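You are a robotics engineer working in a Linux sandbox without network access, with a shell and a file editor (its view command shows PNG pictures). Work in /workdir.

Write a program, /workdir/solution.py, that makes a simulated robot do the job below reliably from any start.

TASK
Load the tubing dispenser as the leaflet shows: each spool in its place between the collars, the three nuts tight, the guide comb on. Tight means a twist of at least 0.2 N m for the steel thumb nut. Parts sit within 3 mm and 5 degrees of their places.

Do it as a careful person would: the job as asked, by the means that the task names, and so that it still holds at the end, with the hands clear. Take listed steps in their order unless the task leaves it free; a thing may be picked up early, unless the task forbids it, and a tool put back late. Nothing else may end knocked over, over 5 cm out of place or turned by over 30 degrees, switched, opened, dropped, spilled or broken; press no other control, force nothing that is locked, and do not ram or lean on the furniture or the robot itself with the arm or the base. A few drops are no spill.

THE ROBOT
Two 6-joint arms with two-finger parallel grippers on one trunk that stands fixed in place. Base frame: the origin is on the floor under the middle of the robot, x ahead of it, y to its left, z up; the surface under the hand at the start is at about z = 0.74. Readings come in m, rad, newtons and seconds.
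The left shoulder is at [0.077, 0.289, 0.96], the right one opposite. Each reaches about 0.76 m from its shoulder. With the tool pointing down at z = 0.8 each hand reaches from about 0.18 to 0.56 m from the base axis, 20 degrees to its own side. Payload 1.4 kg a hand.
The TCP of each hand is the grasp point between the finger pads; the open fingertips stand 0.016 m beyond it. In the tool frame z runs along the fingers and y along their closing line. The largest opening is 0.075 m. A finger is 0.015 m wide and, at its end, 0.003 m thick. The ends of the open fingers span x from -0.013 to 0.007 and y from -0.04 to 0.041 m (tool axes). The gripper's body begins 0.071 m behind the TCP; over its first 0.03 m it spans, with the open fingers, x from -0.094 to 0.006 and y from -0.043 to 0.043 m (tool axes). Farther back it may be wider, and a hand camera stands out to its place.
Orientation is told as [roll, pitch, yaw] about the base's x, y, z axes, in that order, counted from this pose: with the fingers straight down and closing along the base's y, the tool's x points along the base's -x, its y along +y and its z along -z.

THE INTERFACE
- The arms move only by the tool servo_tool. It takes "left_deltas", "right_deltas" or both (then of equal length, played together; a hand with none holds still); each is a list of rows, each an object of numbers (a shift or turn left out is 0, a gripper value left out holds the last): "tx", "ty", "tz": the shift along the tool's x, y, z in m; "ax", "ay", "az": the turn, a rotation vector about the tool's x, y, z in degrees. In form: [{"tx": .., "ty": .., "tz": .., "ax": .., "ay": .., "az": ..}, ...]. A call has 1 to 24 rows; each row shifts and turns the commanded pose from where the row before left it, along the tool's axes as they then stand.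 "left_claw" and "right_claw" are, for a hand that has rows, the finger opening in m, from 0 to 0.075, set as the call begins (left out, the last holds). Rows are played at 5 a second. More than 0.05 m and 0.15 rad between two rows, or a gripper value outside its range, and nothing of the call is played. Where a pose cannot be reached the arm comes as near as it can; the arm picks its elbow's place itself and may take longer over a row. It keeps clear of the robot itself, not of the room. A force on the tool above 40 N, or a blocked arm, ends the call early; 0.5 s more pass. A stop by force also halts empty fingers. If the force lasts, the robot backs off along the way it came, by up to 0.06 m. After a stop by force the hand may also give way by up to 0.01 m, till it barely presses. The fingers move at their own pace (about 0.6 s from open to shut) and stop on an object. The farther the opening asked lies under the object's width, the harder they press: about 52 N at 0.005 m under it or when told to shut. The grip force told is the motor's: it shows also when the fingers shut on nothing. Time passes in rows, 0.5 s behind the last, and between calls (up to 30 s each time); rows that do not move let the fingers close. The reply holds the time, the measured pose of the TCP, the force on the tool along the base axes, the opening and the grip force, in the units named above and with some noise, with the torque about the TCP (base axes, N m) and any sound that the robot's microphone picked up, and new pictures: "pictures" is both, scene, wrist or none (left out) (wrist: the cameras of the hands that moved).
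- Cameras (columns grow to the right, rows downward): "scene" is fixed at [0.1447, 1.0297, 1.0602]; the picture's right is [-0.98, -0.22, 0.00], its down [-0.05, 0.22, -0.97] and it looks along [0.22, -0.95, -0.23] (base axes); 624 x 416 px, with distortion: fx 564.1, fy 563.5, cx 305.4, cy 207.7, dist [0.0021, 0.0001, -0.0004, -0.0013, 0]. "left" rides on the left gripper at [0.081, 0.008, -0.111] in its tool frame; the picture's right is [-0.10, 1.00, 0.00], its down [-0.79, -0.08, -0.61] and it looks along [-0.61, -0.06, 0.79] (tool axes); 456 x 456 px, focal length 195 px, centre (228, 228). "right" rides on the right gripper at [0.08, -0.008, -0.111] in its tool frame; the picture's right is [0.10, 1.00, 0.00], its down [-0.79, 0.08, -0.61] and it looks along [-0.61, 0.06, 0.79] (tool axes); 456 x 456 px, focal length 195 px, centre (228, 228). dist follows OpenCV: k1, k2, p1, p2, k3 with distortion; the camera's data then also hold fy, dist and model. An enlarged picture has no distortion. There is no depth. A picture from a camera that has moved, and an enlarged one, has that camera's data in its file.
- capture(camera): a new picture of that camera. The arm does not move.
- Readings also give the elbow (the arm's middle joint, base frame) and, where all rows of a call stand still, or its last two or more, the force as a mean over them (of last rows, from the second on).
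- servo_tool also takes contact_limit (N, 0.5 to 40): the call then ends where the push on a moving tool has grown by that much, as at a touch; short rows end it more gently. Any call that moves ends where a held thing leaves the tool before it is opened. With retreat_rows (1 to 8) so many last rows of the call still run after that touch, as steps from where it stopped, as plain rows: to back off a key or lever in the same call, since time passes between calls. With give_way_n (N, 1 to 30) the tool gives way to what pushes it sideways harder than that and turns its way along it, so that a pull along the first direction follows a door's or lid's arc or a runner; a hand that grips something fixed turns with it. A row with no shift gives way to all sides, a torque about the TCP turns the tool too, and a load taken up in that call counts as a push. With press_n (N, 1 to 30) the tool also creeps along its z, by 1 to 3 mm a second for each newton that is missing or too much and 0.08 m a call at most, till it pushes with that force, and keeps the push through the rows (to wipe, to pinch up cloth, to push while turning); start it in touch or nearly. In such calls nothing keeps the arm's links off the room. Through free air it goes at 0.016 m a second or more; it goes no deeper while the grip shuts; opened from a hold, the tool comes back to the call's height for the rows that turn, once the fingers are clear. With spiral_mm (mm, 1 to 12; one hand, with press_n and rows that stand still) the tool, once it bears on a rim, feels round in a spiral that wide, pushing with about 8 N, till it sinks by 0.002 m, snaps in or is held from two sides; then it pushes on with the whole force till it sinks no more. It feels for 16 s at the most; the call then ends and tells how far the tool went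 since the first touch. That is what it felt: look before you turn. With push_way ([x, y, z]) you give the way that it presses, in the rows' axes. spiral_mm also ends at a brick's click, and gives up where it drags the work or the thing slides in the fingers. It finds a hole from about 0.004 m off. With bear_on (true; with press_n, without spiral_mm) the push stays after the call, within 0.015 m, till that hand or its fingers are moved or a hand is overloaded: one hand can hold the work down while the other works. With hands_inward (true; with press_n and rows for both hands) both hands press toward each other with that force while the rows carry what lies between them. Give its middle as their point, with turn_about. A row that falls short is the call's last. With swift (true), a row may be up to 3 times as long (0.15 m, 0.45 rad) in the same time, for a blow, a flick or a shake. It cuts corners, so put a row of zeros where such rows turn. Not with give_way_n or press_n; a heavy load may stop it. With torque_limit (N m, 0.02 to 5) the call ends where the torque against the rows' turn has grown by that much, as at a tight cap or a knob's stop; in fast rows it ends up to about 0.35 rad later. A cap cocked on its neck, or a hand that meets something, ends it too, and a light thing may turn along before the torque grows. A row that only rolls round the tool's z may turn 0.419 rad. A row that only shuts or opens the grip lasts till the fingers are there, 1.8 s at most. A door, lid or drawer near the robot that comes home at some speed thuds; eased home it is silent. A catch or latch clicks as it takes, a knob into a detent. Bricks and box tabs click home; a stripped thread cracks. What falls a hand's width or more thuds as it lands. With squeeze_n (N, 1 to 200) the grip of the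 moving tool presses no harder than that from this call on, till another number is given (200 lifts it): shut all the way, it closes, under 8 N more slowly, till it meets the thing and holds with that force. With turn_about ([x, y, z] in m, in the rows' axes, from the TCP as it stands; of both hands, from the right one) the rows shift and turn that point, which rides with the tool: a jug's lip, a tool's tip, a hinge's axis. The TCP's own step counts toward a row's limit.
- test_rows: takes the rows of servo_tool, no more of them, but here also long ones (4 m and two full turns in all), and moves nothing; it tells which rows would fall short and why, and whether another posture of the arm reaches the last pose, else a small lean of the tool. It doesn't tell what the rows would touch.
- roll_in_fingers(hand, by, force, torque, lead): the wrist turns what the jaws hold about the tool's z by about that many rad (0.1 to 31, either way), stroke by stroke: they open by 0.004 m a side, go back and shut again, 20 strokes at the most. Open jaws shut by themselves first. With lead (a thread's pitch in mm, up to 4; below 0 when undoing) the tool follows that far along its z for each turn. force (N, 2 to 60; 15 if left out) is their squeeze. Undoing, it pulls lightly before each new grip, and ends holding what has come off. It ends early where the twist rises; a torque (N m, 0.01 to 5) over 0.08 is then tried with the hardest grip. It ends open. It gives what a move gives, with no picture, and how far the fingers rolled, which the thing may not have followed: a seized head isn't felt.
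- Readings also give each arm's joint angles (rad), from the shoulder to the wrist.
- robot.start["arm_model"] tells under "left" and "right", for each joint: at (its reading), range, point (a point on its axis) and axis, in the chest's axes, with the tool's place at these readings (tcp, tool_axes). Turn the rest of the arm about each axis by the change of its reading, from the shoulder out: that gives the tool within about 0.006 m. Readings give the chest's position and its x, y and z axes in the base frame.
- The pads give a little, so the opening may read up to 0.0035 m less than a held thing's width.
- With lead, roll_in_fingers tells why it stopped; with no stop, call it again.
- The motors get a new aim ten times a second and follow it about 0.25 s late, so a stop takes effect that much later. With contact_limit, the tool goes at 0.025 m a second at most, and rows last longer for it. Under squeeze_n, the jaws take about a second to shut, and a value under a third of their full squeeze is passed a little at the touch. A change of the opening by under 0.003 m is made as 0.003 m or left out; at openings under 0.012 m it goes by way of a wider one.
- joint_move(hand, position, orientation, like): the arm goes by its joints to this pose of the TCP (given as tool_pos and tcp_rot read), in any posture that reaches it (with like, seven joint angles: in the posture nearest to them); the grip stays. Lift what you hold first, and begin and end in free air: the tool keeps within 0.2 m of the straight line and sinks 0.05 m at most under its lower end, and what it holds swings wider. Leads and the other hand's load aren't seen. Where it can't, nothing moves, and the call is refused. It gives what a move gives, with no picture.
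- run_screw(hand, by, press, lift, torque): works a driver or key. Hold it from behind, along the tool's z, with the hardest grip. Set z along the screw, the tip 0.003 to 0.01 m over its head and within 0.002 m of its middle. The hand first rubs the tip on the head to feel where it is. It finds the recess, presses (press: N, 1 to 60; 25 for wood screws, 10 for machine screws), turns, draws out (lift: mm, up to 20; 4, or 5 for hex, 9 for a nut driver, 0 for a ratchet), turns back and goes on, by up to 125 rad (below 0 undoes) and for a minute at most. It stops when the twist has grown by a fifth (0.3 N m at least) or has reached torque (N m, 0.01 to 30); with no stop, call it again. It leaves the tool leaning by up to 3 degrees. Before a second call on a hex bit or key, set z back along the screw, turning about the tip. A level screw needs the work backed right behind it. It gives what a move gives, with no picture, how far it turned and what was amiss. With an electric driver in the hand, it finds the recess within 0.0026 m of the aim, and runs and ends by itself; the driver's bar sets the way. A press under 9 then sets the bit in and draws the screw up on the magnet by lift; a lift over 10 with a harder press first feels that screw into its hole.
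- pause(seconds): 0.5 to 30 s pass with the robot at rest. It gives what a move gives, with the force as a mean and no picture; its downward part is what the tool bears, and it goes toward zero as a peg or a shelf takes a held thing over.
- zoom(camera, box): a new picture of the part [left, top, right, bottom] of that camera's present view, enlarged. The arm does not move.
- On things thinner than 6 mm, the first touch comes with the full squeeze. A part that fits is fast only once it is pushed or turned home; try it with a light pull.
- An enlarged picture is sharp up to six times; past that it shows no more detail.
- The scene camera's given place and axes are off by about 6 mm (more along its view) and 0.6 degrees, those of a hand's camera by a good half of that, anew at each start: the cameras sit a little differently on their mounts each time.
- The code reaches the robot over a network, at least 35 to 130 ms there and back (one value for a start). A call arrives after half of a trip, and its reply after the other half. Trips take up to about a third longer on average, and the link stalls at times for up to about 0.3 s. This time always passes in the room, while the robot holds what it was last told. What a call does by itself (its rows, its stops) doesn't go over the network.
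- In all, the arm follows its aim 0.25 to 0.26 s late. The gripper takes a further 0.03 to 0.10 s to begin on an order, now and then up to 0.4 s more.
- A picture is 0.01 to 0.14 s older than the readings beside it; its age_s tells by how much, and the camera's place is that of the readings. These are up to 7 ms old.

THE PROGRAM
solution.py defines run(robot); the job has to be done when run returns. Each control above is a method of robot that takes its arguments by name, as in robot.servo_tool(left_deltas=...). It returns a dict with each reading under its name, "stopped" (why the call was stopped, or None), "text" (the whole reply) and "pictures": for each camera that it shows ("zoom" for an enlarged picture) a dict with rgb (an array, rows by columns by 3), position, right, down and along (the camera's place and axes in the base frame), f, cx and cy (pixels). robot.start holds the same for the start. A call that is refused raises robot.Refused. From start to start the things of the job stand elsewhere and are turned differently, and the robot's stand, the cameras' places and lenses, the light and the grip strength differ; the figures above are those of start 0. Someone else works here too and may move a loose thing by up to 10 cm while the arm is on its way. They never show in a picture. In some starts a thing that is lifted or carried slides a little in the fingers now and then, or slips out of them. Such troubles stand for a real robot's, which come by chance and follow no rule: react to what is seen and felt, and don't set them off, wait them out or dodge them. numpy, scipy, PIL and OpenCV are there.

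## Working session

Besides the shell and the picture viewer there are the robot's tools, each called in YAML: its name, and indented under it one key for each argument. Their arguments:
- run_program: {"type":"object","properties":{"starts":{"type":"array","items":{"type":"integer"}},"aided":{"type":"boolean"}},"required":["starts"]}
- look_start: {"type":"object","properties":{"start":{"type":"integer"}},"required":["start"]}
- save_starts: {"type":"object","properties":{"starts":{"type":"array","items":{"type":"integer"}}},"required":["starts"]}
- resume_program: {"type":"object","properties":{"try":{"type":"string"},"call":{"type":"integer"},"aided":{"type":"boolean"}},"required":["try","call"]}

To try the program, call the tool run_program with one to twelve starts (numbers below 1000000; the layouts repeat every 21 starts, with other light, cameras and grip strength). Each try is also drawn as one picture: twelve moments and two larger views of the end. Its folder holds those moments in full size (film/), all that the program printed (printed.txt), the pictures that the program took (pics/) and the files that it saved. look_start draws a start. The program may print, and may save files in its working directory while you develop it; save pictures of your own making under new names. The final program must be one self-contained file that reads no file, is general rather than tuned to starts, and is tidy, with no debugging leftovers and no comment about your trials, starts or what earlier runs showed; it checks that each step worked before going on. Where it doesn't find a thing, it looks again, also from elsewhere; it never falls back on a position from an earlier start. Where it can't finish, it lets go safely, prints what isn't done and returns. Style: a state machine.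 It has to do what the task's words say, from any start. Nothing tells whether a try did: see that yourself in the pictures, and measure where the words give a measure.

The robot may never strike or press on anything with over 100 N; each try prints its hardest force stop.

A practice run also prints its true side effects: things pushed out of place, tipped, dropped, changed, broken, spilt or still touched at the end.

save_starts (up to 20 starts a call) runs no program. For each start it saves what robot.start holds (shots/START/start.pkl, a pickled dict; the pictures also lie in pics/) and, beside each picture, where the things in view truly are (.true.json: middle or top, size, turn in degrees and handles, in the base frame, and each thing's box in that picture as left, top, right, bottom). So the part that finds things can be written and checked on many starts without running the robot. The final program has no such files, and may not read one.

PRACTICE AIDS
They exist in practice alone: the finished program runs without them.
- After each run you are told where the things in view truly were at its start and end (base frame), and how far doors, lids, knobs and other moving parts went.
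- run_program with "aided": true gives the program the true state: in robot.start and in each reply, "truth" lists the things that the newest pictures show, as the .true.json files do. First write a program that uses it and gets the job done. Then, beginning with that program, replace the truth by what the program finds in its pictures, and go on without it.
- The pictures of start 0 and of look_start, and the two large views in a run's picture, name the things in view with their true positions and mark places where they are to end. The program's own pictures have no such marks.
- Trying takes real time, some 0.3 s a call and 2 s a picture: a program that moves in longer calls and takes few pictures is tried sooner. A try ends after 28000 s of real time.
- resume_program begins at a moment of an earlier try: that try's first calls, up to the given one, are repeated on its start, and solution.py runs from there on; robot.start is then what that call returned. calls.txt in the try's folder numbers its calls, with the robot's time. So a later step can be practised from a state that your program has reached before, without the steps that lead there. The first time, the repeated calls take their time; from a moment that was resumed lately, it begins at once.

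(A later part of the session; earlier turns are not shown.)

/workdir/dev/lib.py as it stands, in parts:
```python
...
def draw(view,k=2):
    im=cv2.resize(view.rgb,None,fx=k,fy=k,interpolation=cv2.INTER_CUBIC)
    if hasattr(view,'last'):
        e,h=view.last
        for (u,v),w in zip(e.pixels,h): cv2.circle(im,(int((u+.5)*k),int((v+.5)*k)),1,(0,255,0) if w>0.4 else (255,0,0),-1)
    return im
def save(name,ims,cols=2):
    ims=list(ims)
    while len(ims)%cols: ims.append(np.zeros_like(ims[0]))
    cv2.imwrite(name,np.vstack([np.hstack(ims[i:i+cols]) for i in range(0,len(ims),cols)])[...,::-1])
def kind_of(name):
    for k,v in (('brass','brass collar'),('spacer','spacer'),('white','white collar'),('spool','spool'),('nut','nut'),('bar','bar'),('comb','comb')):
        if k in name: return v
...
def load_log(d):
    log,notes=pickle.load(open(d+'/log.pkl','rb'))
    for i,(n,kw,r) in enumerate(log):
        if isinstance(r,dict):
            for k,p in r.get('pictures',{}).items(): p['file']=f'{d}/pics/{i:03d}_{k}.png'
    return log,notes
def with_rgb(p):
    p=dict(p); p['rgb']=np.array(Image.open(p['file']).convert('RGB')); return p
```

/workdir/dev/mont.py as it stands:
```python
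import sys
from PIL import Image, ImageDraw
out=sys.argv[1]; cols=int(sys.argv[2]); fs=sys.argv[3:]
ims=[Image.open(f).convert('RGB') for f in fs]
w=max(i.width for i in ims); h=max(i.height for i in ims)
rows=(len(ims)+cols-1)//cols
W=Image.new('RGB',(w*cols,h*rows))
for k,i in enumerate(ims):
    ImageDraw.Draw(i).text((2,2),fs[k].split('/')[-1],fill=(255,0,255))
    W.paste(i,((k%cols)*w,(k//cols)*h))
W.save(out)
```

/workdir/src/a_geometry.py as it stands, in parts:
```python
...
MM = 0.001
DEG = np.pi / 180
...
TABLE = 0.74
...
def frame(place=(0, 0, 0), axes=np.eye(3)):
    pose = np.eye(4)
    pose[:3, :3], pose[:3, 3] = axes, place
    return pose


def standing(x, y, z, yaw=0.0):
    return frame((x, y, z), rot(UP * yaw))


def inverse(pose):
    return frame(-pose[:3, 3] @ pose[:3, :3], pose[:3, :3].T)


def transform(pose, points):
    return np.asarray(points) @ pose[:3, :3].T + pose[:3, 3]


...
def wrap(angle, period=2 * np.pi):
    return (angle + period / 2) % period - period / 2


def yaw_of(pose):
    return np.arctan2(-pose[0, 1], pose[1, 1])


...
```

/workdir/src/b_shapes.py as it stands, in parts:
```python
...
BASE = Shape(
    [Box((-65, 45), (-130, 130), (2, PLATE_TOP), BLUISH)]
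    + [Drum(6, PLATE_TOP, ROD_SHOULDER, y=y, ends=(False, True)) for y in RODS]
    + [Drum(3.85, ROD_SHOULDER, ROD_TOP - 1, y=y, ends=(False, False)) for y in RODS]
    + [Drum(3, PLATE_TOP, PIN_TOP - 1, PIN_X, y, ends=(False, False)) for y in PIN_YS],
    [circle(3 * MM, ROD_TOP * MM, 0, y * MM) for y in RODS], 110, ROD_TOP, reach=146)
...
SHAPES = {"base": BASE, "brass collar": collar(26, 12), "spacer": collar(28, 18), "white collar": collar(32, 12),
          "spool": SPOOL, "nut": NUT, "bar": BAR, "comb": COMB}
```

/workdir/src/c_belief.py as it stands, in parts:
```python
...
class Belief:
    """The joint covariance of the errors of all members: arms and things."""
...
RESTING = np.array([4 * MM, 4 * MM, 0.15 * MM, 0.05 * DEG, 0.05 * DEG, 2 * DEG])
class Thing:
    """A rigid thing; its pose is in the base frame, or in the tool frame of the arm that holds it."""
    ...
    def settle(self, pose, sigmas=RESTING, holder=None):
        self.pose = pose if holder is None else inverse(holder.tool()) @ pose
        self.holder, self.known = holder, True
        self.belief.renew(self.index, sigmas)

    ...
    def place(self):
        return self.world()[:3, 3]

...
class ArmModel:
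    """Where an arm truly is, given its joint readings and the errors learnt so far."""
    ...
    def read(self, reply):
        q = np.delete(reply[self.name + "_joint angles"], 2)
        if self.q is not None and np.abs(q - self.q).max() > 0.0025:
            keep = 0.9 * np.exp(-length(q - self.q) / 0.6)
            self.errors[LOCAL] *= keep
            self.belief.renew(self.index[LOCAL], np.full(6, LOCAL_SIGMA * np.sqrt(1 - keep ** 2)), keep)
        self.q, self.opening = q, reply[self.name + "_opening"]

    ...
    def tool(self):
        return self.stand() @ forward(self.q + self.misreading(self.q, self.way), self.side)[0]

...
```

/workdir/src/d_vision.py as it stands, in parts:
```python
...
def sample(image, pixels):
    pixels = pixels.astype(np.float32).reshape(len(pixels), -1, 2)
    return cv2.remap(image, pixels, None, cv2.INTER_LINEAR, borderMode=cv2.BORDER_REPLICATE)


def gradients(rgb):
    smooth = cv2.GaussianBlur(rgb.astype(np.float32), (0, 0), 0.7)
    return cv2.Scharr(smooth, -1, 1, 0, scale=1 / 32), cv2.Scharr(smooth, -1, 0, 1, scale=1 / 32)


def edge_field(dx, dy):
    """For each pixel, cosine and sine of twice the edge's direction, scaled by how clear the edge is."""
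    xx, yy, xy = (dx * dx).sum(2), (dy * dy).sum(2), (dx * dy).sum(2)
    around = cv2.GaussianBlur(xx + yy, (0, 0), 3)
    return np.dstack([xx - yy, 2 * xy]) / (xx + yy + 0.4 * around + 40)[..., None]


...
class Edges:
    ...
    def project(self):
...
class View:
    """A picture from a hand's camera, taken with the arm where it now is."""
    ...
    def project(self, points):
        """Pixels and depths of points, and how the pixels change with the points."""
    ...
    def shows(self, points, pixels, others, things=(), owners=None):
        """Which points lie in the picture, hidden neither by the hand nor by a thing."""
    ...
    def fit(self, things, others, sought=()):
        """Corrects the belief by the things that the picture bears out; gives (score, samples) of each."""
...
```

run_program:
  starts: [0,2,4,7,8,19]
  aided: true

```text
start 0: the program ran to its end; ended at 28 s after 22 calls; force stops 0; side effects: none; picture: runs/010_start0/film.png
truly, at the start (base frame, m): brass foot collar middle [0.287, -0.171, 0.75], turned -86.0 degrees; brass foot collar middle [0.291, -0.232, 0.75], turned -86.0 degrees; brass foot collar middle [0.295, -0.294, 0.75], turned -86.0 degrees; black tubing spool middle [0.357, 0.417, 0.762], turned -23.0 degrees; red tubing spool middle [0.265, 0.333, 0.762], turned 177.0 degrees; blue tubing spool middle [0.445, 0.413, 0.762], turned 17.0 degrees; black spacer middle [0.349, -0.166, 0.753], turned -86.0 degrees; black spacer middle [0.353, -0.228, 0.753], turned -86.0 degrees; black spacer middle [0.357, -0.29, 0.753], turned -86.0 degrees; yellow tubing spool middle [0.441, 0.325, 0.762], turned -103.0 degrees; green tubing spool middle [0.269, 0.421, 0.762], turned -63.0 degrees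; orange tubing spool middle [0.353, 0.329, 0.762], turned -143.0 degrees; white brake collar middle [0.41, -0.162, 0.75], turned -86.0 degrees; white brake collar middle [0.415, -0.224, 0.75], turned -86.0 degrees; white brake collar middle [0.419, -0.286, 0.75], turned -86.0 degrees; top bar middle [0.276, 0.112, 0.746], turned 95.0 degrees
truly, at the end (base frame, m): brass foot collar middle [0.287, -0.171, 0.75], turned -86.0 degrees; brass foot collar middle [0.291, -0.232, 0.75], turned -86.0 degrees; brass foot collar middle [0.295, -0.294, 0.75], turned -86.0 degrees; black tubing spool middle [0.357, 0.417, 0.762], turned -23.0 degrees; red tubing spool middle [0.265, 0.333, 0.762], turned 177.0 degrees; blue tubing spool middle [0.445, 0.413, 0.762], turned 17.0 degrees; black spacer middle [0.349, -0.166, 0.753], turned -86.0 degrees; black spacer middle [0.353, -0.228, 0.753], turned -86.0 degrees; black spacer middle [0.357, -0.29, 0.753], turned -86.0 degrees; yellow tubing spool middle [0.441, 0.325, 0.762], turned -103.0 degrees; green tubing spool middle [0.269, 0.421, 0.762], turned -63.0 degrees; orange tubing spool middle [0.353, 0.329, 0.762], turned -143.0 degrees; white brake collar middle [0.41, -0.162, 0.75], turned -86.0 degrees; white brake collar middle [0.415, -0.224, 0.75], turned -86.0 degrees; white brake collar middle [0.419, -0.286, 0.75], turned -86.0 degrees; top bar middle [0.276, 0.112, 0.746], turned 95.0 degrees
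calls 23 real 23 s

start 2: the program ran to its end; ended at 25 s after 22 calls; force stops 0; side effects: none; picture: runs/010_start2/film.png
truly, at the start (base frame, m): brass foot collar middle [0.401, -0.223, 0.75], turned -101.0 degrees; brass foot collar middle [0.389, -0.284, 0.75], turned -101.0 degrees; brass foot collar middle [0.378, -0.345, 0.75], turned -101.0 degrees; black tubing spool middle [0.528, 0.359, 0.762], turned -16.0 degrees; red tubing spool middle [0.446, 0.266, 0.762], turned -176.0 degrees; blue tubing spool middle [0.616, 0.365, 0.762], turned 24.0 degrees; black spacer middle [0.462, -0.235, 0.753], turned -101.0 degrees; yellow tubing spool middle [0.622, 0.277, 0.762], turned -96.0 degrees; green tubing spool middle [0.44, 0.353, 0.762], turned -56.0 degrees; orange tubing spool middle [0.534, 0.271, 0.762], turned -136.0 degrees; white brake collar middle [0.523, -0.246, 0.75], turned -101.0 degrees; white brake collar middle [0.511, -0.307, 0.75], turned -101.0 degrees; white brake collar middle [0.5, -0.368, 0.75], turned -101.0 degrees; top bar middle [0.676, -0.074, 0.746], turned 89.0 degrees; tube guide comb middle [0.424, 0.042, 0.755], turned -81.0 degrees; steel thumb nut middle [0.584, -0.258, 0.751], turned -101.0 degrees
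truly, at the end (base frame, m): brass foot collar middle [0.401, -0.223, 0.75], turned -101.0 degrees; brass foot collar middle [0.389, -0.284, 0.75], turned -101.0 degrees; brass foot collar middle [0.378, -0.345, 0.75], turned -101.0 degrees; black tubing spool middle [0.528, 0.359, 0.762], turned -16.0 degrees; red tubing spool middle [0.446, 0.266, 0.762], turned -176.0 degrees; blue tubing spool middle [0.616, 0.365, 0.762], turned 24.0 degrees; black spacer middle [0.462, -0.235, 0.753], turned -101.0 degrees; black spacer middle [0.45, -0.296, 0.753], turned -101.0 degrees; black spacer middle [0.439, -0.356, 0.753], turned -101.0 degrees; yellow tubing spool middle [0.622, 0.277, 0.762], turned -96.0 degrees; green tubing spool middle [0.44, 0.353, 0.762], turned -56.0 degrees; orange tubing spool middle [0.534, 0.271, 0.762], turned -136.0 degrees; white brake collar middle [0.523, -0.246, 0.75], turned -101.0 degrees; white brake collar middle [0.511, -0.307, 0.75], turned -101.0 degrees; white brake collar middle [0.5, -0.368, 0.75], turned -101.0 degrees; top bar middle [0.676, -0.074, 0.746], turned 89.0 degrees
calls 23 real 22 s

start 4: the program ran to its end; ended at 25 s after 22 calls; force stops 0; side effects: none; picture: runs/010_start4/film.png
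truly, at the start (base frame, m): brass foot collar middle [0.359, -0.244, 0.75], turned -90.0 degrees; brass foot collar middle [0.359, -0.306, 0.75], turned -90.0 degrees; brass foot collar middle [0.359, -0.368, 0.75], turned -90.0 degrees; black tubing spool middle [0.409, 0.387, 0.762], turned -27.0 degrees; red tubing spool middle [0.311, 0.311, 0.762], turned 173.0 degrees; blue tubing spool middle [0.497, 0.376, 0.762], turned 13.0 degrees; black spacer middle [0.421, -0.244, 0.753], turned -90.0 degrees; black spacer middle [0.421, -0.306, 0.753], turned -90.0 degrees; black spacer middle [0.421, -0.368, 0.753], turned -90.0 degrees; yellow tubing spool middle [0.486, 0.289, 0.762], turned -107.0 degrees; green tubing spool middle [0.322, 0.398, 0.762], turned -67.0 degrees; orange tubing spool middle [0.398, 0.3, 0.762], turned -147.0 degrees; white brake collar middle [0.483, -0.244, 0.75], turned -90.0 degrees; white brake collar middle [0.483, -0.306, 0.75], turned -90.0 degrees; white brake collar middle [0.483, -0.368, 0.75], turned -90.0 degrees; top bar middle [0.559, -0.027, 0.746], turned -80.0 degrees
truly, at the end (base frame, m): brass foot collar middle [0.359, -0.244, 0.75], turned -90.0 degrees; brass foot collar middle [0.359, -0.306, 0.75], turned -90.0 degrees; brass foot collar middle [0.359, -0.368, 0.75], turned -90.0 degrees; black tubing spool middle [0.409, 0.387, 0.762], turned -27.0 degrees; red tubing spool middle [0.311, 0.311, 0.762], turned 173.0 degrees; blue tubing spool middle [0.497, 0.376, 0.762], turned 13.0 degrees; black spacer middle [0.421, -0.244, 0.753], turned -90.0 degrees; black spacer middle [0.421, -0.306, 0.753], turned -90.0 degrees; black spacer middle [0.421, -0.368, 0.753], turned -90.0 degrees; yellow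 tubing spool middle [0.486, 0.289, 0.762], turned -107.0 degrees; green tubing spool middle [0.322, 0.398, 0.762], turned -67.0 degrees; orange tubing spool middle [0.398, 0.3, 0.762], turned -147.0 degrees; white brake collar middle [0.483, -0.244, 0.75], turned -90.0 degrees; white brake collar middle [0.483, -0.306, 0.75], turned -90.0 degrees; white brake collar middle [0.483, -0.368, 0.75], turned -90.0 degrees; top bar middle [0.559, -0.027, 0.746], turned -80.0 degrees
calls 23 real 22 s

start 7: the program ran to its end; ended at 25 s after 22 calls; force stops 0; side effects: none; picture: runs/010_start7/film.png
truly, at the start (base frame, m): brass foot collar middle [0.377, -0.26, 0.75], turned -89.0 degrees; brass foot collar middle [0.379, -0.322, 0.75], turned -89.0 degrees; brass foot collar middle [0.38, -0.383, 0.75], turned -89.0 degrees; black tubing spool middle [0.369, 0.319, 0.762], turned -18.0 degrees; red tubing spool middle [0.284, 0.228, 0.762], turned -178.0 degrees; blue tubing spool middle [0.457, 0.322, 0.762], turned 22.0 degrees; black spacer middle [0.439, -0.258, 0.753], turned -89.0 degrees; black spacer middle [0.441, -0.32, 0.753], turned -89.0 degrees; black spacer middle [0.442, -0.382, 0.753], turned -89.0 degrees; yellow tubing spool middle [0.46, 0.234, 0.762], turned -98.0 degrees; green tubing spool middle [0.281, 0.316, 0.762], turned -58.0 degrees; orange tubing spool middle [0.372, 0.231, 0.762], turned -138.0 degrees; white brake collar middle [0.501, -0.257, 0.75], turned -89.0 degrees; white brake collar middle [0.503, -0.319, 0.75], turned -89.0 degrees; white brake collar middle [0.504, -0.381, 0.75], turned -89.0 degrees; top bar middle [0.274, -0.056, 0.746], turned -99.0 degrees
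truly, at the end (base frame, m): brass foot collar middle [0.377, -0.26, 0.75], turned -89.0 degrees; brass foot collar middle [0.379, -0.322, 0.75], turned -89.0 degrees; brass foot collar middle [0.38, -0.383, 0.75], turned -89.0 degrees; black tubing spool middle [0.369, 0.319, 0.762], turned -18.0 degrees; red tubing spool middle [0.284, 0.228, 0.762], turned -178.0 degrees; blue tubing spool middle [0.457, 0.322, 0.762], turned 22.0 degrees; black spacer middle [0.439, -0.258, 0.753], turned -89.0 degrees; black spacer middle [0.441, -0.32, 0.753], turned -89.0 degrees; black spacer middle [0.442, -0.382, 0.753], turned -89.0 degrees; yellow tubing spool middle [0.46, 0.234, 0.762], turned -98.0 degrees; green tubing spool middle [0.281, 0.316, 0.762], turned -58.0 degrees; orange tubing spool middle [0.372, 0.231, 0.762], turned -138.0 degrees; white brake collar middle [0.501, -0.257, 0.75], turned -89.0 degrees; white brake collar middle [0.503, -0.319, 0.75], turned -89.0 degrees; white brake collar middle [0.504, -0.381, 0.75], turned -89.0 degrees; top bar middle [0.274, -0.056, 0.746], turned -99.0 degrees
calls 23 real 21 s

start 8: the program ran to its end; ended at 26 s after 22 calls; force stops 0; side effects: none; picture: runs/010_start8/film.png
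truly, at the start (base frame, m): brass foot collar middle [0.389, -0.282, 0.75], turned -74.0 degrees; brass foot collar middle [0.407, -0.341, 0.75], turned -74.0 degrees; brass foot collar middle [0.424, -0.401, 0.75], turned -74.0 degrees; black tubing spool middle [0.465, 0.411, 0.762], turned -6.0 degrees; red tubing spool middle [0.401, 0.304, 0.762], turned -166.0 degrees; blue tubing spool middle [0.55, 0.432, 0.762], turned 34.0 degrees; black spacer middle [0.449, -0.264, 0.753], turned -74.0 degrees; black spacer middle [0.466, -0.324, 0.753], turned -74.0 degrees; black spacer middle [0.483, -0.384, 0.753], turned -74.0 degrees; yellow tubing spool middle [0.571, 0.347, 0.762], turned -86.0 degrees; green tubing spool middle [0.379, 0.389, 0.762], turned -46.0 degrees; orange tubing spool middle [0.486, 0.325, 0.762], turned -126.0 degrees; white brake collar middle [0.508, -0.247, 0.75], turned -74.0 degrees; white brake collar middle [0.526, -0.307, 0.75], turned -74.0 degrees; white brake collar middle [0.543, -0.366, 0.75], turned -74.0 degrees; top bar middle [0.658, 0.07, 0.746], turned 86.0 degrees
truly, at the end (base frame, m): brass foot collar middle [0.389, -0.282, 0.75], turned -74.0 degrees; brass foot collar middle [0.407, -0.341, 0.75], turned -74.0 degrees; brass foot collar middle [0.424, -0.401, 0.75], turned -74.0 degrees; black tubing spool middle [0.465, 0.411, 0.762], turned -6.0 degrees; red tubing spool middle [0.401, 0.304, 0.762], turned -166.0 degrees; blue tubing spool middle [0.55, 0.432, 0.762], turned 34.0 degrees; black spacer middle [0.449, -0.264, 0.753], turned -74.0 degrees; black spacer middle [0.466, -0.324, 0.753], turned -74.0 degrees; black spacer middle [0.483, -0.384, 0.753], turned -74.0 degrees; yellow tubing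 spool middle [0.571, 0.347, 0.762], turned -86.0 degrees; green tubing spool middle [0.379, 0.389, 0.762], turned -46.0 degrees; orange tubing spool middle [0.486, 0.325, 0.762], turned -126.0 degrees; white brake collar middle [0.508, -0.247, 0.75], turned -74.0 degrees; white brake collar middle [0.526, -0.307, 0.75], turned -74.0 degrees; white brake collar middle [0.543, -0.366, 0.75], turned -74.0 degrees; top bar middle [0.658, 0.07, 0.746], turned 86.0 degrees
calls 23 real 23 s

start 19: the program ran to its end; ended at 27 s after 22 calls; force stops 0; side effects: none; picture: runs/010_start19/film.png
truly, at the start (base frame, m): brass foot collar middle [0.442, -0.069, 0.75], turned -84.0 degrees; brass foot collar middle [0.449, -0.131, 0.75], turned -84.0 degrees; brass foot collar middle [0.456, -0.192, 0.75], turned -84.0 degrees; black tubing spool middle [0.489, 0.547, 0.762], turned -34.0 degrees; red tubing spool middle [0.382, 0.483, 0.762], turned 166.0 degrees; blue tubing spool middle [0.574, 0.526, 0.762], turned 6.0 degrees; black spacer middle [0.504, -0.062, 0.753], turned -84.0 degrees; black spacer middle [0.51, -0.124, 0.753], turned -84.0 degrees; black spacer middle [0.517, -0.186, 0.753], turned -84.0 degrees; yellow tubing spool middle [0.552, 0.44, 0.762], turned -114.0 degrees; green tubing spool middle [0.403, 0.569, 0.762], turned -74.0 degrees; orange tubing spool middle [0.467, 0.462, 0.762], turned -154.0 degrees; white brake collar middle [0.565, -0.056, 0.75], turned -84.0 degrees; white brake collar middle [0.572, -0.117, 0.75], turned -84.0 degrees; white brake collar middle [0.579, -0.179, 0.75], turned -84.0 degrees; top bar middle [0.373, 0.242, 0.746], turned -100.0 degrees
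truly, at the end (base frame, m): brass foot collar middle [0.442, -0.069, 0.75], turned -84.0 degrees; brass foot collar middle [0.449, -0.131, 0.75], turned -84.0 degrees; brass foot collar middle [0.456, -0.192, 0.75], turned -84.0 degrees; black tubing spool middle [0.489, 0.547, 0.762], turned -34.0 degrees; red tubing spool middle [0.382, 0.483, 0.762], turned 166.0 degrees; blue tubing spool middle [0.574, 0.526, 0.762], turned 6.0 degrees; black spacer middle [0.504, -0.062, 0.753], turned -84.0 degrees; black spacer middle [0.51, -0.124, 0.753], turned -84.0 degrees; black spacer middle [0.517, -0.186, 0.753], turned -84.0 degrees; yellow tubing spool middle [0.552, 0.44, 0.762], turned -114.0 degrees; green tubing spool middle [0.403, 0.569, 0.762], turned -74.0 degrees; orange tubing spool middle [0.467, 0.462, 0.762], turned -154.0 degrees; white brake collar middle [0.565, -0.056, 0.75], turned -84.0 degrees; white brake collar middle [0.572, -0.117, 0.75], turned -84.0 degrees; white brake collar middle [0.579, -0.179, 0.75], turned -84.0 degrees; top bar middle [0.373, 0.242, 0.746], turned -100.0 degrees
calls 23 real 23 s
```

```bash
cd /workdir; python3 dev/mont.py tmp/m.png 5 runs/009_start16/pics/0{04,06,08,10,12}_right.png runs/009_start16/pics/0{14,16,18,20,22}_left.png; python3 - <<'E'
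from PIL import Image
im=Image.open('/workdir/tmp/m.png'); W=Image.new('RGB',(2280,600)); W.paste(im.crop((0,0,2280,300)),(0,0)); W.paste(im.crop((0,456,2280,756)),(0,300)); W.save('/workdir/tmp/m.png')
E
```

```text
Traceback (most recent call last):
  File "/workdir/dev/mont.py", line 4, in <module>
    ims=[Image.open(f).convert('RGB') for f in fs]
         ~~~~~~~~~~^^^
    fp = builtins.open(filename, "rb")
FileNotFoundError: [Errno 2] No such file or directory: 'runs/009_start16/pics/004_right.png'
```

View /workdir/tmp/m.png

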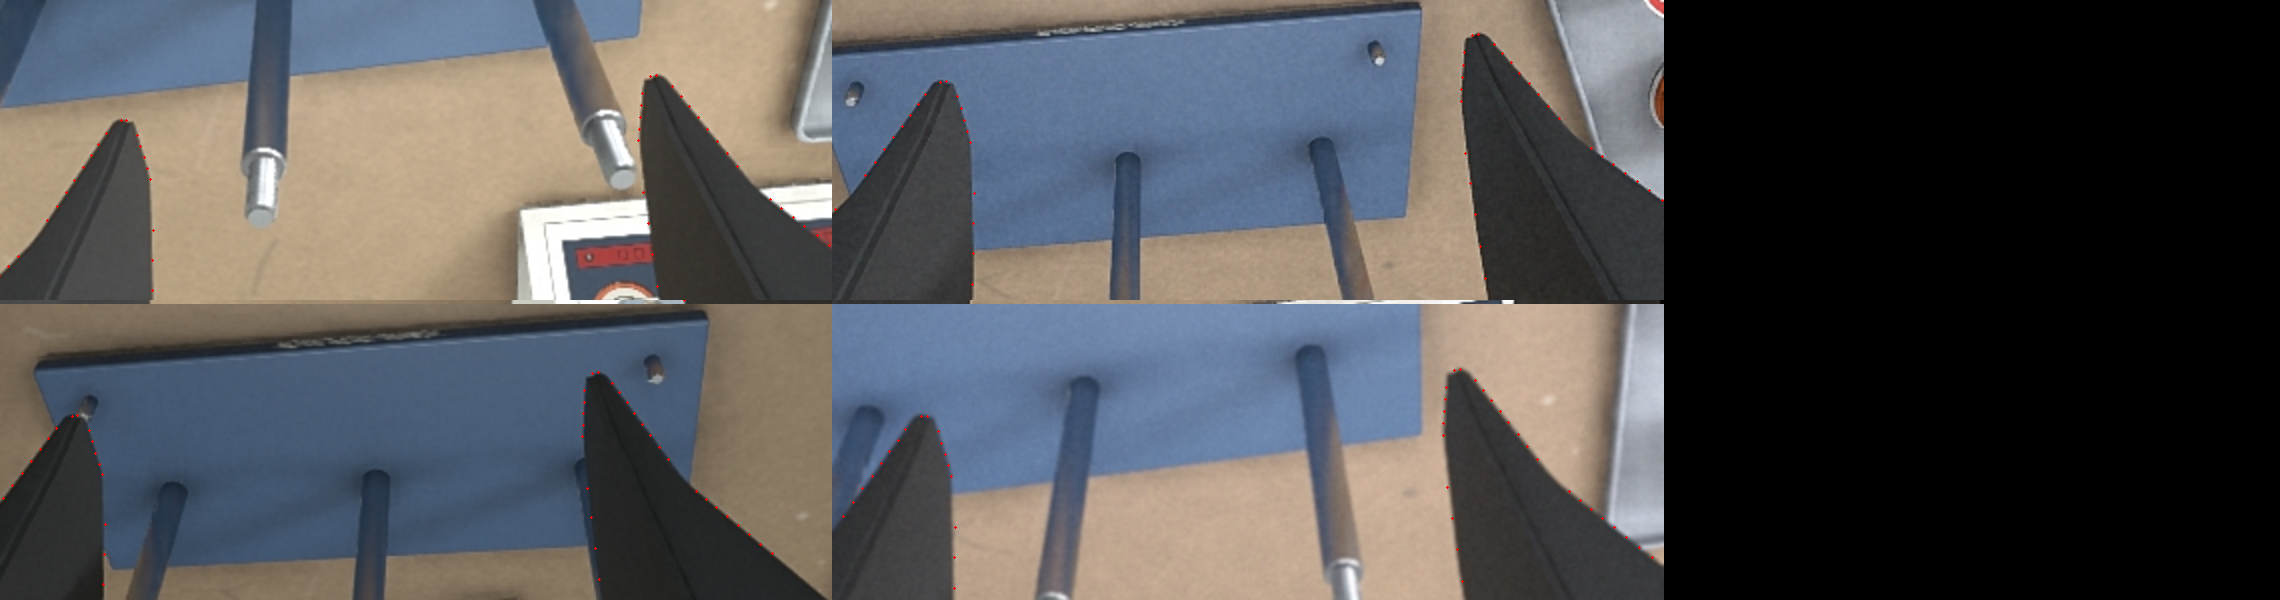

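```bash
cd /workdir; ls runs/009_start16/pics | grep png | tr '\n' ' '; head -8 runs/009_start16/calls.txt | cut -c1-150; ls -la --time-style=full-iso runs/010_start*/log.pkl | cut -c40-
```

```text
000_left.png 000_right.png 000_scene.png 005_right.png 007_right.png 010_right.png 012_right.png 014_right.png 017_left.png 019_left.png 021_left.png 024_left.png 026_left.png 1 2.5 s servo_tool
2 5.0 s servo_tool
3 7.4 s servo_tool
4 7.4 s capture
5 9.0 s servo_tool
6 9.0 s capture
7 10.6 s servo_tool
8 10.6 s capture
25 07:10:42.522886375 +0000 runs/010_start0/log.pkl
25 07:10:42.580633331 +0000 runs/010_start19/log.pkl
25 07:10:41.437775174 +0000 runs/010_start2/log.pkl
25 07:10:57.151457583 +0000 runs/010_start4/log.pkl
25 07:10:55.541491089 +0000 runs/010_start7/log.pkl
25 07:10:43.744560122 +0000 runs/010_start8/log.pkl
```

```bash
cd /workdir; python3 - <<'E'
p='dev/lib.py'; s=open(p).read()
s=s.replace("""    for i,(n,kw,r) in enumerate(log):
        if isinstance(r,dict):
            for k,p in r.get('pictures',{}).items(): p['file']=f'{d}/pics/{i:03d}_{k}.png'
""","""    fs=sorted(glob.glob(d+'/pics/*.png'),key=lambda f:int(os.path.basename(f).split('_')[0]))
    for i,(n,kw,r) in enumerate(log):
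        if isinstance(r,dict):
            for k,p in r.get('pictures',{}).items():
                f=next((f for f in fs if f.endswith('_'+k+'.png')),None); p['file']=f
                if f: fs.remove(f)
""")
open(p,'w').write(s)
E
cat > src/d_vision2.py <<'E'
# ---------------------------------------------------------------- finding things anywhere on the table

AREA = np.array([(0.1, -0.62), (0.86, 0.72)])
TRAY_FLOOR = TABLE + 4 * MM
SPOOL_HUES = {"red": 358, "orange": 22, "yellow": 48, "green": 138, "blue": 222}


def ramp(value, zero, one):
    return np.clip((value - zero) / (one - zero), 0, 1)


def hue_saturation_value(rgb):
    return np.moveaxis(cv2.cvtColor(np.atleast_3d(rgb).astype(np.float32), cv2.COLOR_RGB2HSV), 2, 0)


def likeness(rgb, kind):
    """How well each pixel has the colour of the upper face of this kind of thing, from 0 to 1."""
    hue, saturation, value = hue_saturation_value(rgb)

    def near(wanted, within):
        return ramp(np.abs(wrap(hue - wanted, 360)), within + 8, within)

    if kind == "base":
        return near(218, 25) * ramp(saturation, 0.15, 0.28)
    if kind == "comb":
        return near(0, 10) * ramp(saturation, 0.4, 0.55)
    if kind == "brass collar":
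        return near(52, 14) * ramp(saturation, 0.25, 0.45)
    if kind == "table":
        return near(30, 12) * ramp(saturation, 0.08, 0.14) * ramp(saturation, 0.55, 0.48) * ramp(value, 50, 70)
    if kind == "spacer":
        return ramp(value, 115, 85) * ramp(saturation, 0.55, 0.35)
    return ramp(saturation, 0.22, 0.12) * (ramp(value, 60, 100) if kind in ("nut", "bar") else ramp(value, 150, 190))


def cells(size):
    xs, ys = (np.arange(low, high, size) for low, high in AREA.T)
    return np.stack(np.meshgrid(xs, ys, indexing="ij"), -1)


def from_above(view, z, size):
    """The picture as seen from above on the level z: colours, which cells it shows, and their places."""
    places = cells(size)
    camera = view.arm.camera()
    local = (np.dstack([places, np.full(places.shape[:2], z)]) - camera[:3, 3]) @ camera[:3, :3]
    pixels = view.centre + view.f * local[..., :2] / local[..., 2:].clip(0.01)
    coarse = np.dstack(np.meshgrid(*(np.arange(2, side, 4.0) for side in view.rgb.shape[1::-1])))
    rays = np.dstack([(coarse - view.centre) / view.f, np.ones(coarse.shape[:2])]).reshape(-1, 3)
    clear = view.shows(transform(camera, 0.2 * rays), coarse.reshape(-1, 2), []).reshape(coarse.shape[:2])
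    clear = cv2.erode(clear.astype(np.float32), np.ones((3, 3)), borderType=cv2.BORDER_CONSTANT, borderValue=0)
    shown = (sample(clear, pixels / 4 - 0.5) > 0.5) & (local[..., 2] > 0.03) & (local[..., 2] < view.f * 3.2 * MM)
    return sample(view.rgb, pixels), shown, places


def peaks(merit, least, apart):
    tops = np.argwhere((merit > least) & (merit >= cv2.dilate(merit, np.ones((apart, apart)))))
    return sorted(map(tuple, tops), key=lambda cell: -merit[cell])[:10]


def round_candidates(view, kind):
    """Merits and poses of places that show the upper face of a round thing of this kind."""
    shape, size = SHAPES[kind], 1.25 * MM
    rgb, shown, places = from_above(view, TRAY_FLOOR + shape.height, size)
    half = int(shape.reach / size) + 6
    across, down = np.meshgrid(*[np.arange(-half, half + 1.0) * size] * 2)
    radii, twice = np.hypot(across, down), 2 * np.arctan2(down, across)
    bore = 4.2 * MM if kind == "nut" else 7.6 * MM

    def mean_over(image, weights):
        return cv2.filter2D(image.astype(np.float32), -1, weights.astype(np.float32)) / np.abs(weights).sum()

    field = edge_field(*gradients(rgb)) * shown[..., None]
    rim = np.exp(-0.5 * ((radii - shape.reach) / size) ** 2)
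    roundness = (mean_over(field[..., 0], rim * np.cos(twice)) + mean_over(field[..., 1], rim * np.sin(twice)))
    colour = likeness(rgb, kind) * shown
    face = mean_over(colour, (radii > bore + 1.5 * MM) & (radii < min(shape.reach - 1.5 * MM, 21 * MM)))
    around = mean_over(colour, (radii > shape.reach + 2 * MM) & (radii < shape.reach + 5 * MM))
    merit = roundness * np.clip(face - 0.5 * around, 0, 1)
    return [(merit[cell], standing(*places[cell], TRAY_FLOOR)) for cell in peaks(merit, 0.12, half)]


def long_candidates(view, kind):
    """The merit and pose of the place that best shows a long thing of this kind."""
    box, size = SHAPES[kind].solids[0].limits, 2.5 * MM
    rgb, shown, places = from_above(view, TABLE + box[2, 1], size)
    votes = ((2 * likeness(rgb, kind) - 1) * shown).astype(np.float32)
    inner = tuple(int(span / size) | 1 for span in np.ptp(box[1::-1], axis=1))
    outer = tuple(span + 8 for span in inner)
    rim = np.prod(outer) - np.prod(inner)
    side, best = int(np.hypot(*votes.shape)), (0.35, None)
    for yaw in np.arange(-90, 90, 2.0):
        warp = cv2.getRotationMatrix2D((votes.shape[1] / 2, votes.shape[0] / 2), -yaw, 1)
        warp[:, 2] += (side - np.array(votes.shape[::-1])) / 2
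        upright = cv2.warpAffine(votes, warp, (side, side))
        inside, whole = (cv2.boxFilter(upright, -1, extent, normalize=False) for extent in (inner, outer))
        _, merit, _, cell = cv2.minMaxLoc(0.65 * inside / np.prod(inner) - 0.35 * (whole - inside) / rim)
        if merit > best[0]:
            column, row = cv2.invertAffineTransform(warp) @ (*cell, 1)
            middle = standing(*(AREA[0] + size * np.array([row, column])), TABLE, yaw * DEG)
            best = merit, middle @ frame((-box[0].mean(), 0, 0))
    return [best] if best[1] is not None else []


def spool_colour(view, pose, others):
    """The colour of the tubing on a spool that stands at this pose, or None if too little of it shows."""
    toward = transform(inverse(pose), view.arm.camera()[:3, 3])
    angles, heights = np.meshgrid(np.arctan2(toward[1], toward[0]) + np.linspace(-0.9, 0.9, 9), np.linspace(12, 28, 5))
    points = transform(pose, np.dstack([26.5 * np.cos(angles), 26.5 * np.sin(angles), heights]).reshape(-1, 3) * MM)
    pixels = view.project(points)[0]
    pixels = pixels[view.shows(points, pixels, others)]
    if len(pixels) < 12:
        return None
    hue, saturation, value = hue_saturation_value(np.median(sample(view.rgb, pixels), axis=0)[None]).ravel()
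    if saturation < 0.4:
        return "black" if value < 110 else None
    return min(SPOOL_HUES, key=lambda name: abs(wrap(hue - SPOOL_HUES[name], 360)))


E
cat > dev/t2.py <<'E'
import sys; sys.path.insert(0,'/workdir/dev')
from lib import *
import json
def all_truth(d,log):
    T={}
    for n,kw,r in log:
        for t in (r.get('truth') or []) if isinstance(r,dict) else []: T[(t['name'],tuple(t['centre']))]=t
    T=list(T.values())
    W=[np.array(t['centre']) for t in T if 'white' in t['name']]; S=[np.array(t['centre']) for t in T if 'spacer' in t['name']]
    T=[t for t in T if 'nut' not in t['name']]
    for w in W: T.append(dict(name='nut',centre=w+(np.mean(W,0)-np.mean(S,0)),yaw=0))
    return T
for d in sys.argv[1:]:
    log,notes=load_log(d); st=log[0][2]; T=all_truth(d,log)
    B=Belief(); arms={h:ArmModel(B,h) for h in ('left','right')}; base=Thing(B,'base',BASE)
    for h,a in arms.items():
        a.read(st); a.fingers.settle(a.tool(),[.5*MM]*3+[.2*DEG]*3,a); v=View(a,with_rgb(st['pictures'][h])); v.fit([a.fingers],[],[a.fingers])
    ims=[]; R={}
    for i,h,q,way in notes:
        a=arms[h]; a.read(log[i-1][2]); a.way=way; v=View(a,with_rgb(log[i][2]['pictures'][h])); t0=time.time()
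        if not base.known:
            c=long_candidates(v,'base')
            if c: base.settle(c[0][1],RESTING*[4,4,1,1,1,1]); print('base cand %.2f'%c[0][0],base.place(),yaw_of(base.pose)/DEG)
        if base.known:
            sc=v.fit([base],[],[base]); s='base %.2f/%d'%sc[base]
        else: continue
        for k in SHAPES:
            if k=='base': continue
            for m,p in (round_candidates if SHAPES[k].round else long_candidates)(v,k):
                dd=[(np.linalg.norm(np.array(t['centre'][:2])-p[:2,3]),t['name']) for t in T]; dm,nm=min(dd)
                ok=dm<0.02 and kind_of(nm)==k
                if k=='spool' and ok and spool_colour(v,p,[]) not in (nm.split()[0],): print('colour',nm,spool_colour(v,p,[]))
                R.setdefault(k,[]).append((m,ok,nm if dm<0.02 else '-',tuple(p[:2,3].round(3).tolist()),dm))
        print(' ',i,h,s,'%.1fs'%(time.time()-t0),end=';'); ims.append(draw(v,1)[:300])
    print('\n',d,'base',base.place()*1e3,yaw_of(base.pose)/DEG)
    for k,L in R.items():
        good={}
        for m,ok,nm,p,dm in L:
            if ok: key=min(range(len(T)),key=lambda j:np.linalg.norm(np.array(T[j]['centre'][:2])-p)); good[key]=max(good.get(key,0),m)
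        print('  ',k,'best per thing',np.array(sorted(good.values())),'err %.1f'%(1e3*np.median([l[4] for l in L if l[1]] or [0])),'false',[('%.2f'%m,nm[:8],p) for m,ok,nm,p,dm in sorted(L,reverse=True) if not ok][:2])
    save('tmp/s_%s.png'%d.split('start')[-1],ims,5)
E
python3 dev/t2.py runs/009_start16 runs/010_start0 runs/010_start2
```

```text
base cand 0.71 [0.59 0.03 0.74] -0.0
  4 right base 0.83/296 1.8s;  6 right base 0.68/511 1.5s;colour green tubing spool black
  8 right base 0.68/513 1.4s;  10 right base 0.81/294 1.5s;  12 right base 0.81/427 1.5s;  14 left base 0.86/289 1.5s;  16 left base 0.73/559 1.5s;  18 left base 0.72/545 1.4s;  20 left base 0.69/402 1.5s;  22 left base 0.76/251 1.4s;
 runs/009_start16 base [592.19  21.78 740.  ] 0.10390366139346789
   brass collar best per thing [1.07 1.09 1.12] err 6.3 false [('0.34', 'yellow t', (0.661, 0.306)), ('0.31', '-', (0.658, 0.329))]
   spacer best per thing [0.87 0.87 0.9 ] err 4.6 false [('0.37', '-', (0.561, 0.351)), ('0.36', '-', (0.559, 0.374))]
   white collar best per thing [1.23 1.23 1.24] err 2.9 false [('0.50', '-', (0.475, 0.124)), ('0.47', '-', (0.474, 0.121))]
   spool best per thing [0.83 0.83 0.9  0.92 1.02 1.16] err 4.5 false [('0.28', '-', (0.781, 0.376)), ('0.24', '-', (0.79, 0.376))]
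   nut best per thing [0.89 0.98 1.09] err 2.9 false [('0.63', 'white br', (0.55, -0.216)), ('0.61', 'white br', (0.603, -0.33))]
   bar best per thing [0.92] err 1.9 false [('0.66', '-', (0.779, 0.165)), ('0.65', '-', (0.768, 0.306))]
   comb best per thing [] err 0.0 false [('0.92', '-', (0.415, 0.045)), ('0.86', '-', (0.415, 0.045))]
base cand 0.82 [0.38 0.09 0.74] 2.0
  4 right base 0.82/568 1.7s;colour black tubing spool orange
  6 right base 0.73/561 1.5s;  8 right base 0.81/189 1.4s;  10 right base 0.00/0 1.4s;  12 right base 0.78/138 1.5s;  14 left base 0.75/571 1.5s;  16 left base 0.65/459 1.4s;  18 left base 0.77/235 1.4s;colour yellow tubing spool None
  20 left base 1.00/12 1.4s;colour green tubing spool black
  22 left base 0.79/430 1.4s;
 runs/010_start0 base [389.76  71.47 740.  ] -0.2579452376638969
   brass collar best per thing [0.5  0.91 0.92] err 4.7 false [('0.38', '-', (0.831, 0.617)), ('0.30', '-', (0.436, 0.305))]
   spacer best per thing [0.86 0.88 0.91] err 5.0 false [('0.37', '-', (0.593, 0.289)), ('0.37', '-', (0.588, 0.217))]
   white collar best per thing [1.2  1.21 1.24] err 5.9 false [('0.48', '-', (0.57, 0.196)), ('0.43', '-', (0.585, 0.282))]
   spool best per thing [0.46 0.68 0.71 0.73 0.96 1.09] err 3.8 false [('0.55', '-', (0.421, 0.331)), ('0.53', '-', (0.42, 0.415))]
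   nut best per thing [1.11 1.11 1.12] err 5.3 false [('0.75', 'brass fo', (0.284, -0.234)), ('0.63', 'black sp', (0.343, -0.165))]
   bar best per thing [0.81] err 10.7 false [('0.70', '-', (0.523, 0.266)), ('0.66', '-', (0.535, 0.477))]
   comb best per thing [] err 0.0 false [('0.37', '-', (0.189, -0.013))]
base cand 0.70 [0.54 0.03 0.74] 2.0
  4 right base 0.65/409 1.7s;  6 right base 0.66/492 1.4s;  8 right base 0.62/570 1.5s;  10 right base 0.66/217 1.5s;  12 right base 0.64/525 1.2s;  14 left base 0.75/509 1.4s;  16 left base 0.74/571 1.5s;  18 left base 0.66/570 1.5s;colour red tubing spool None
  20 left base 0.75/253 1.5s;  22 left base 0.72/506 1.4s;
 runs/010_start2 base [543.81  22.81 740.  ] 0.2001112310451402
   brass collar best per thing [1.14 1.14 1.16] err 4.7 false [('0.35', '-', (0.604, 0.294)), ('0.35', '-', (0.613, 0.299))]
   spacer best per thing [0.81 0.84 0.87] err 5.9 false [('0.38', '-', (0.78, 0.095)), ('0.38', '-', (0.5, 0.341))]
   white collar best per thing [1.22 1.22 1.22] err 6.2 false [('0.51', '-', (0.668, 0.025)), ('0.50', '-', (0.669, 0.035))]
   spool best per thing [0.72 0.74 0.75 0.85 0.88 1.13] err 7.7 false [('0.62', '-', (0.51, 0.375)), ('0.31', '-', (0.519, 0.285))]
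   nut best per thing [1.11 1.15 1.18] err 7.3 false [('0.64', 'white br', (0.526, -0.238)), ('0.63', 'white br', (0.514, -0.303))]
   bar best per thing [0.85] err 9.1 false [('0.74', '-', (0.748, 0.162)), ('0.73', '-', (0.562, 0.239))]
   comb best per thing [0.85] err 6.6 false []
```

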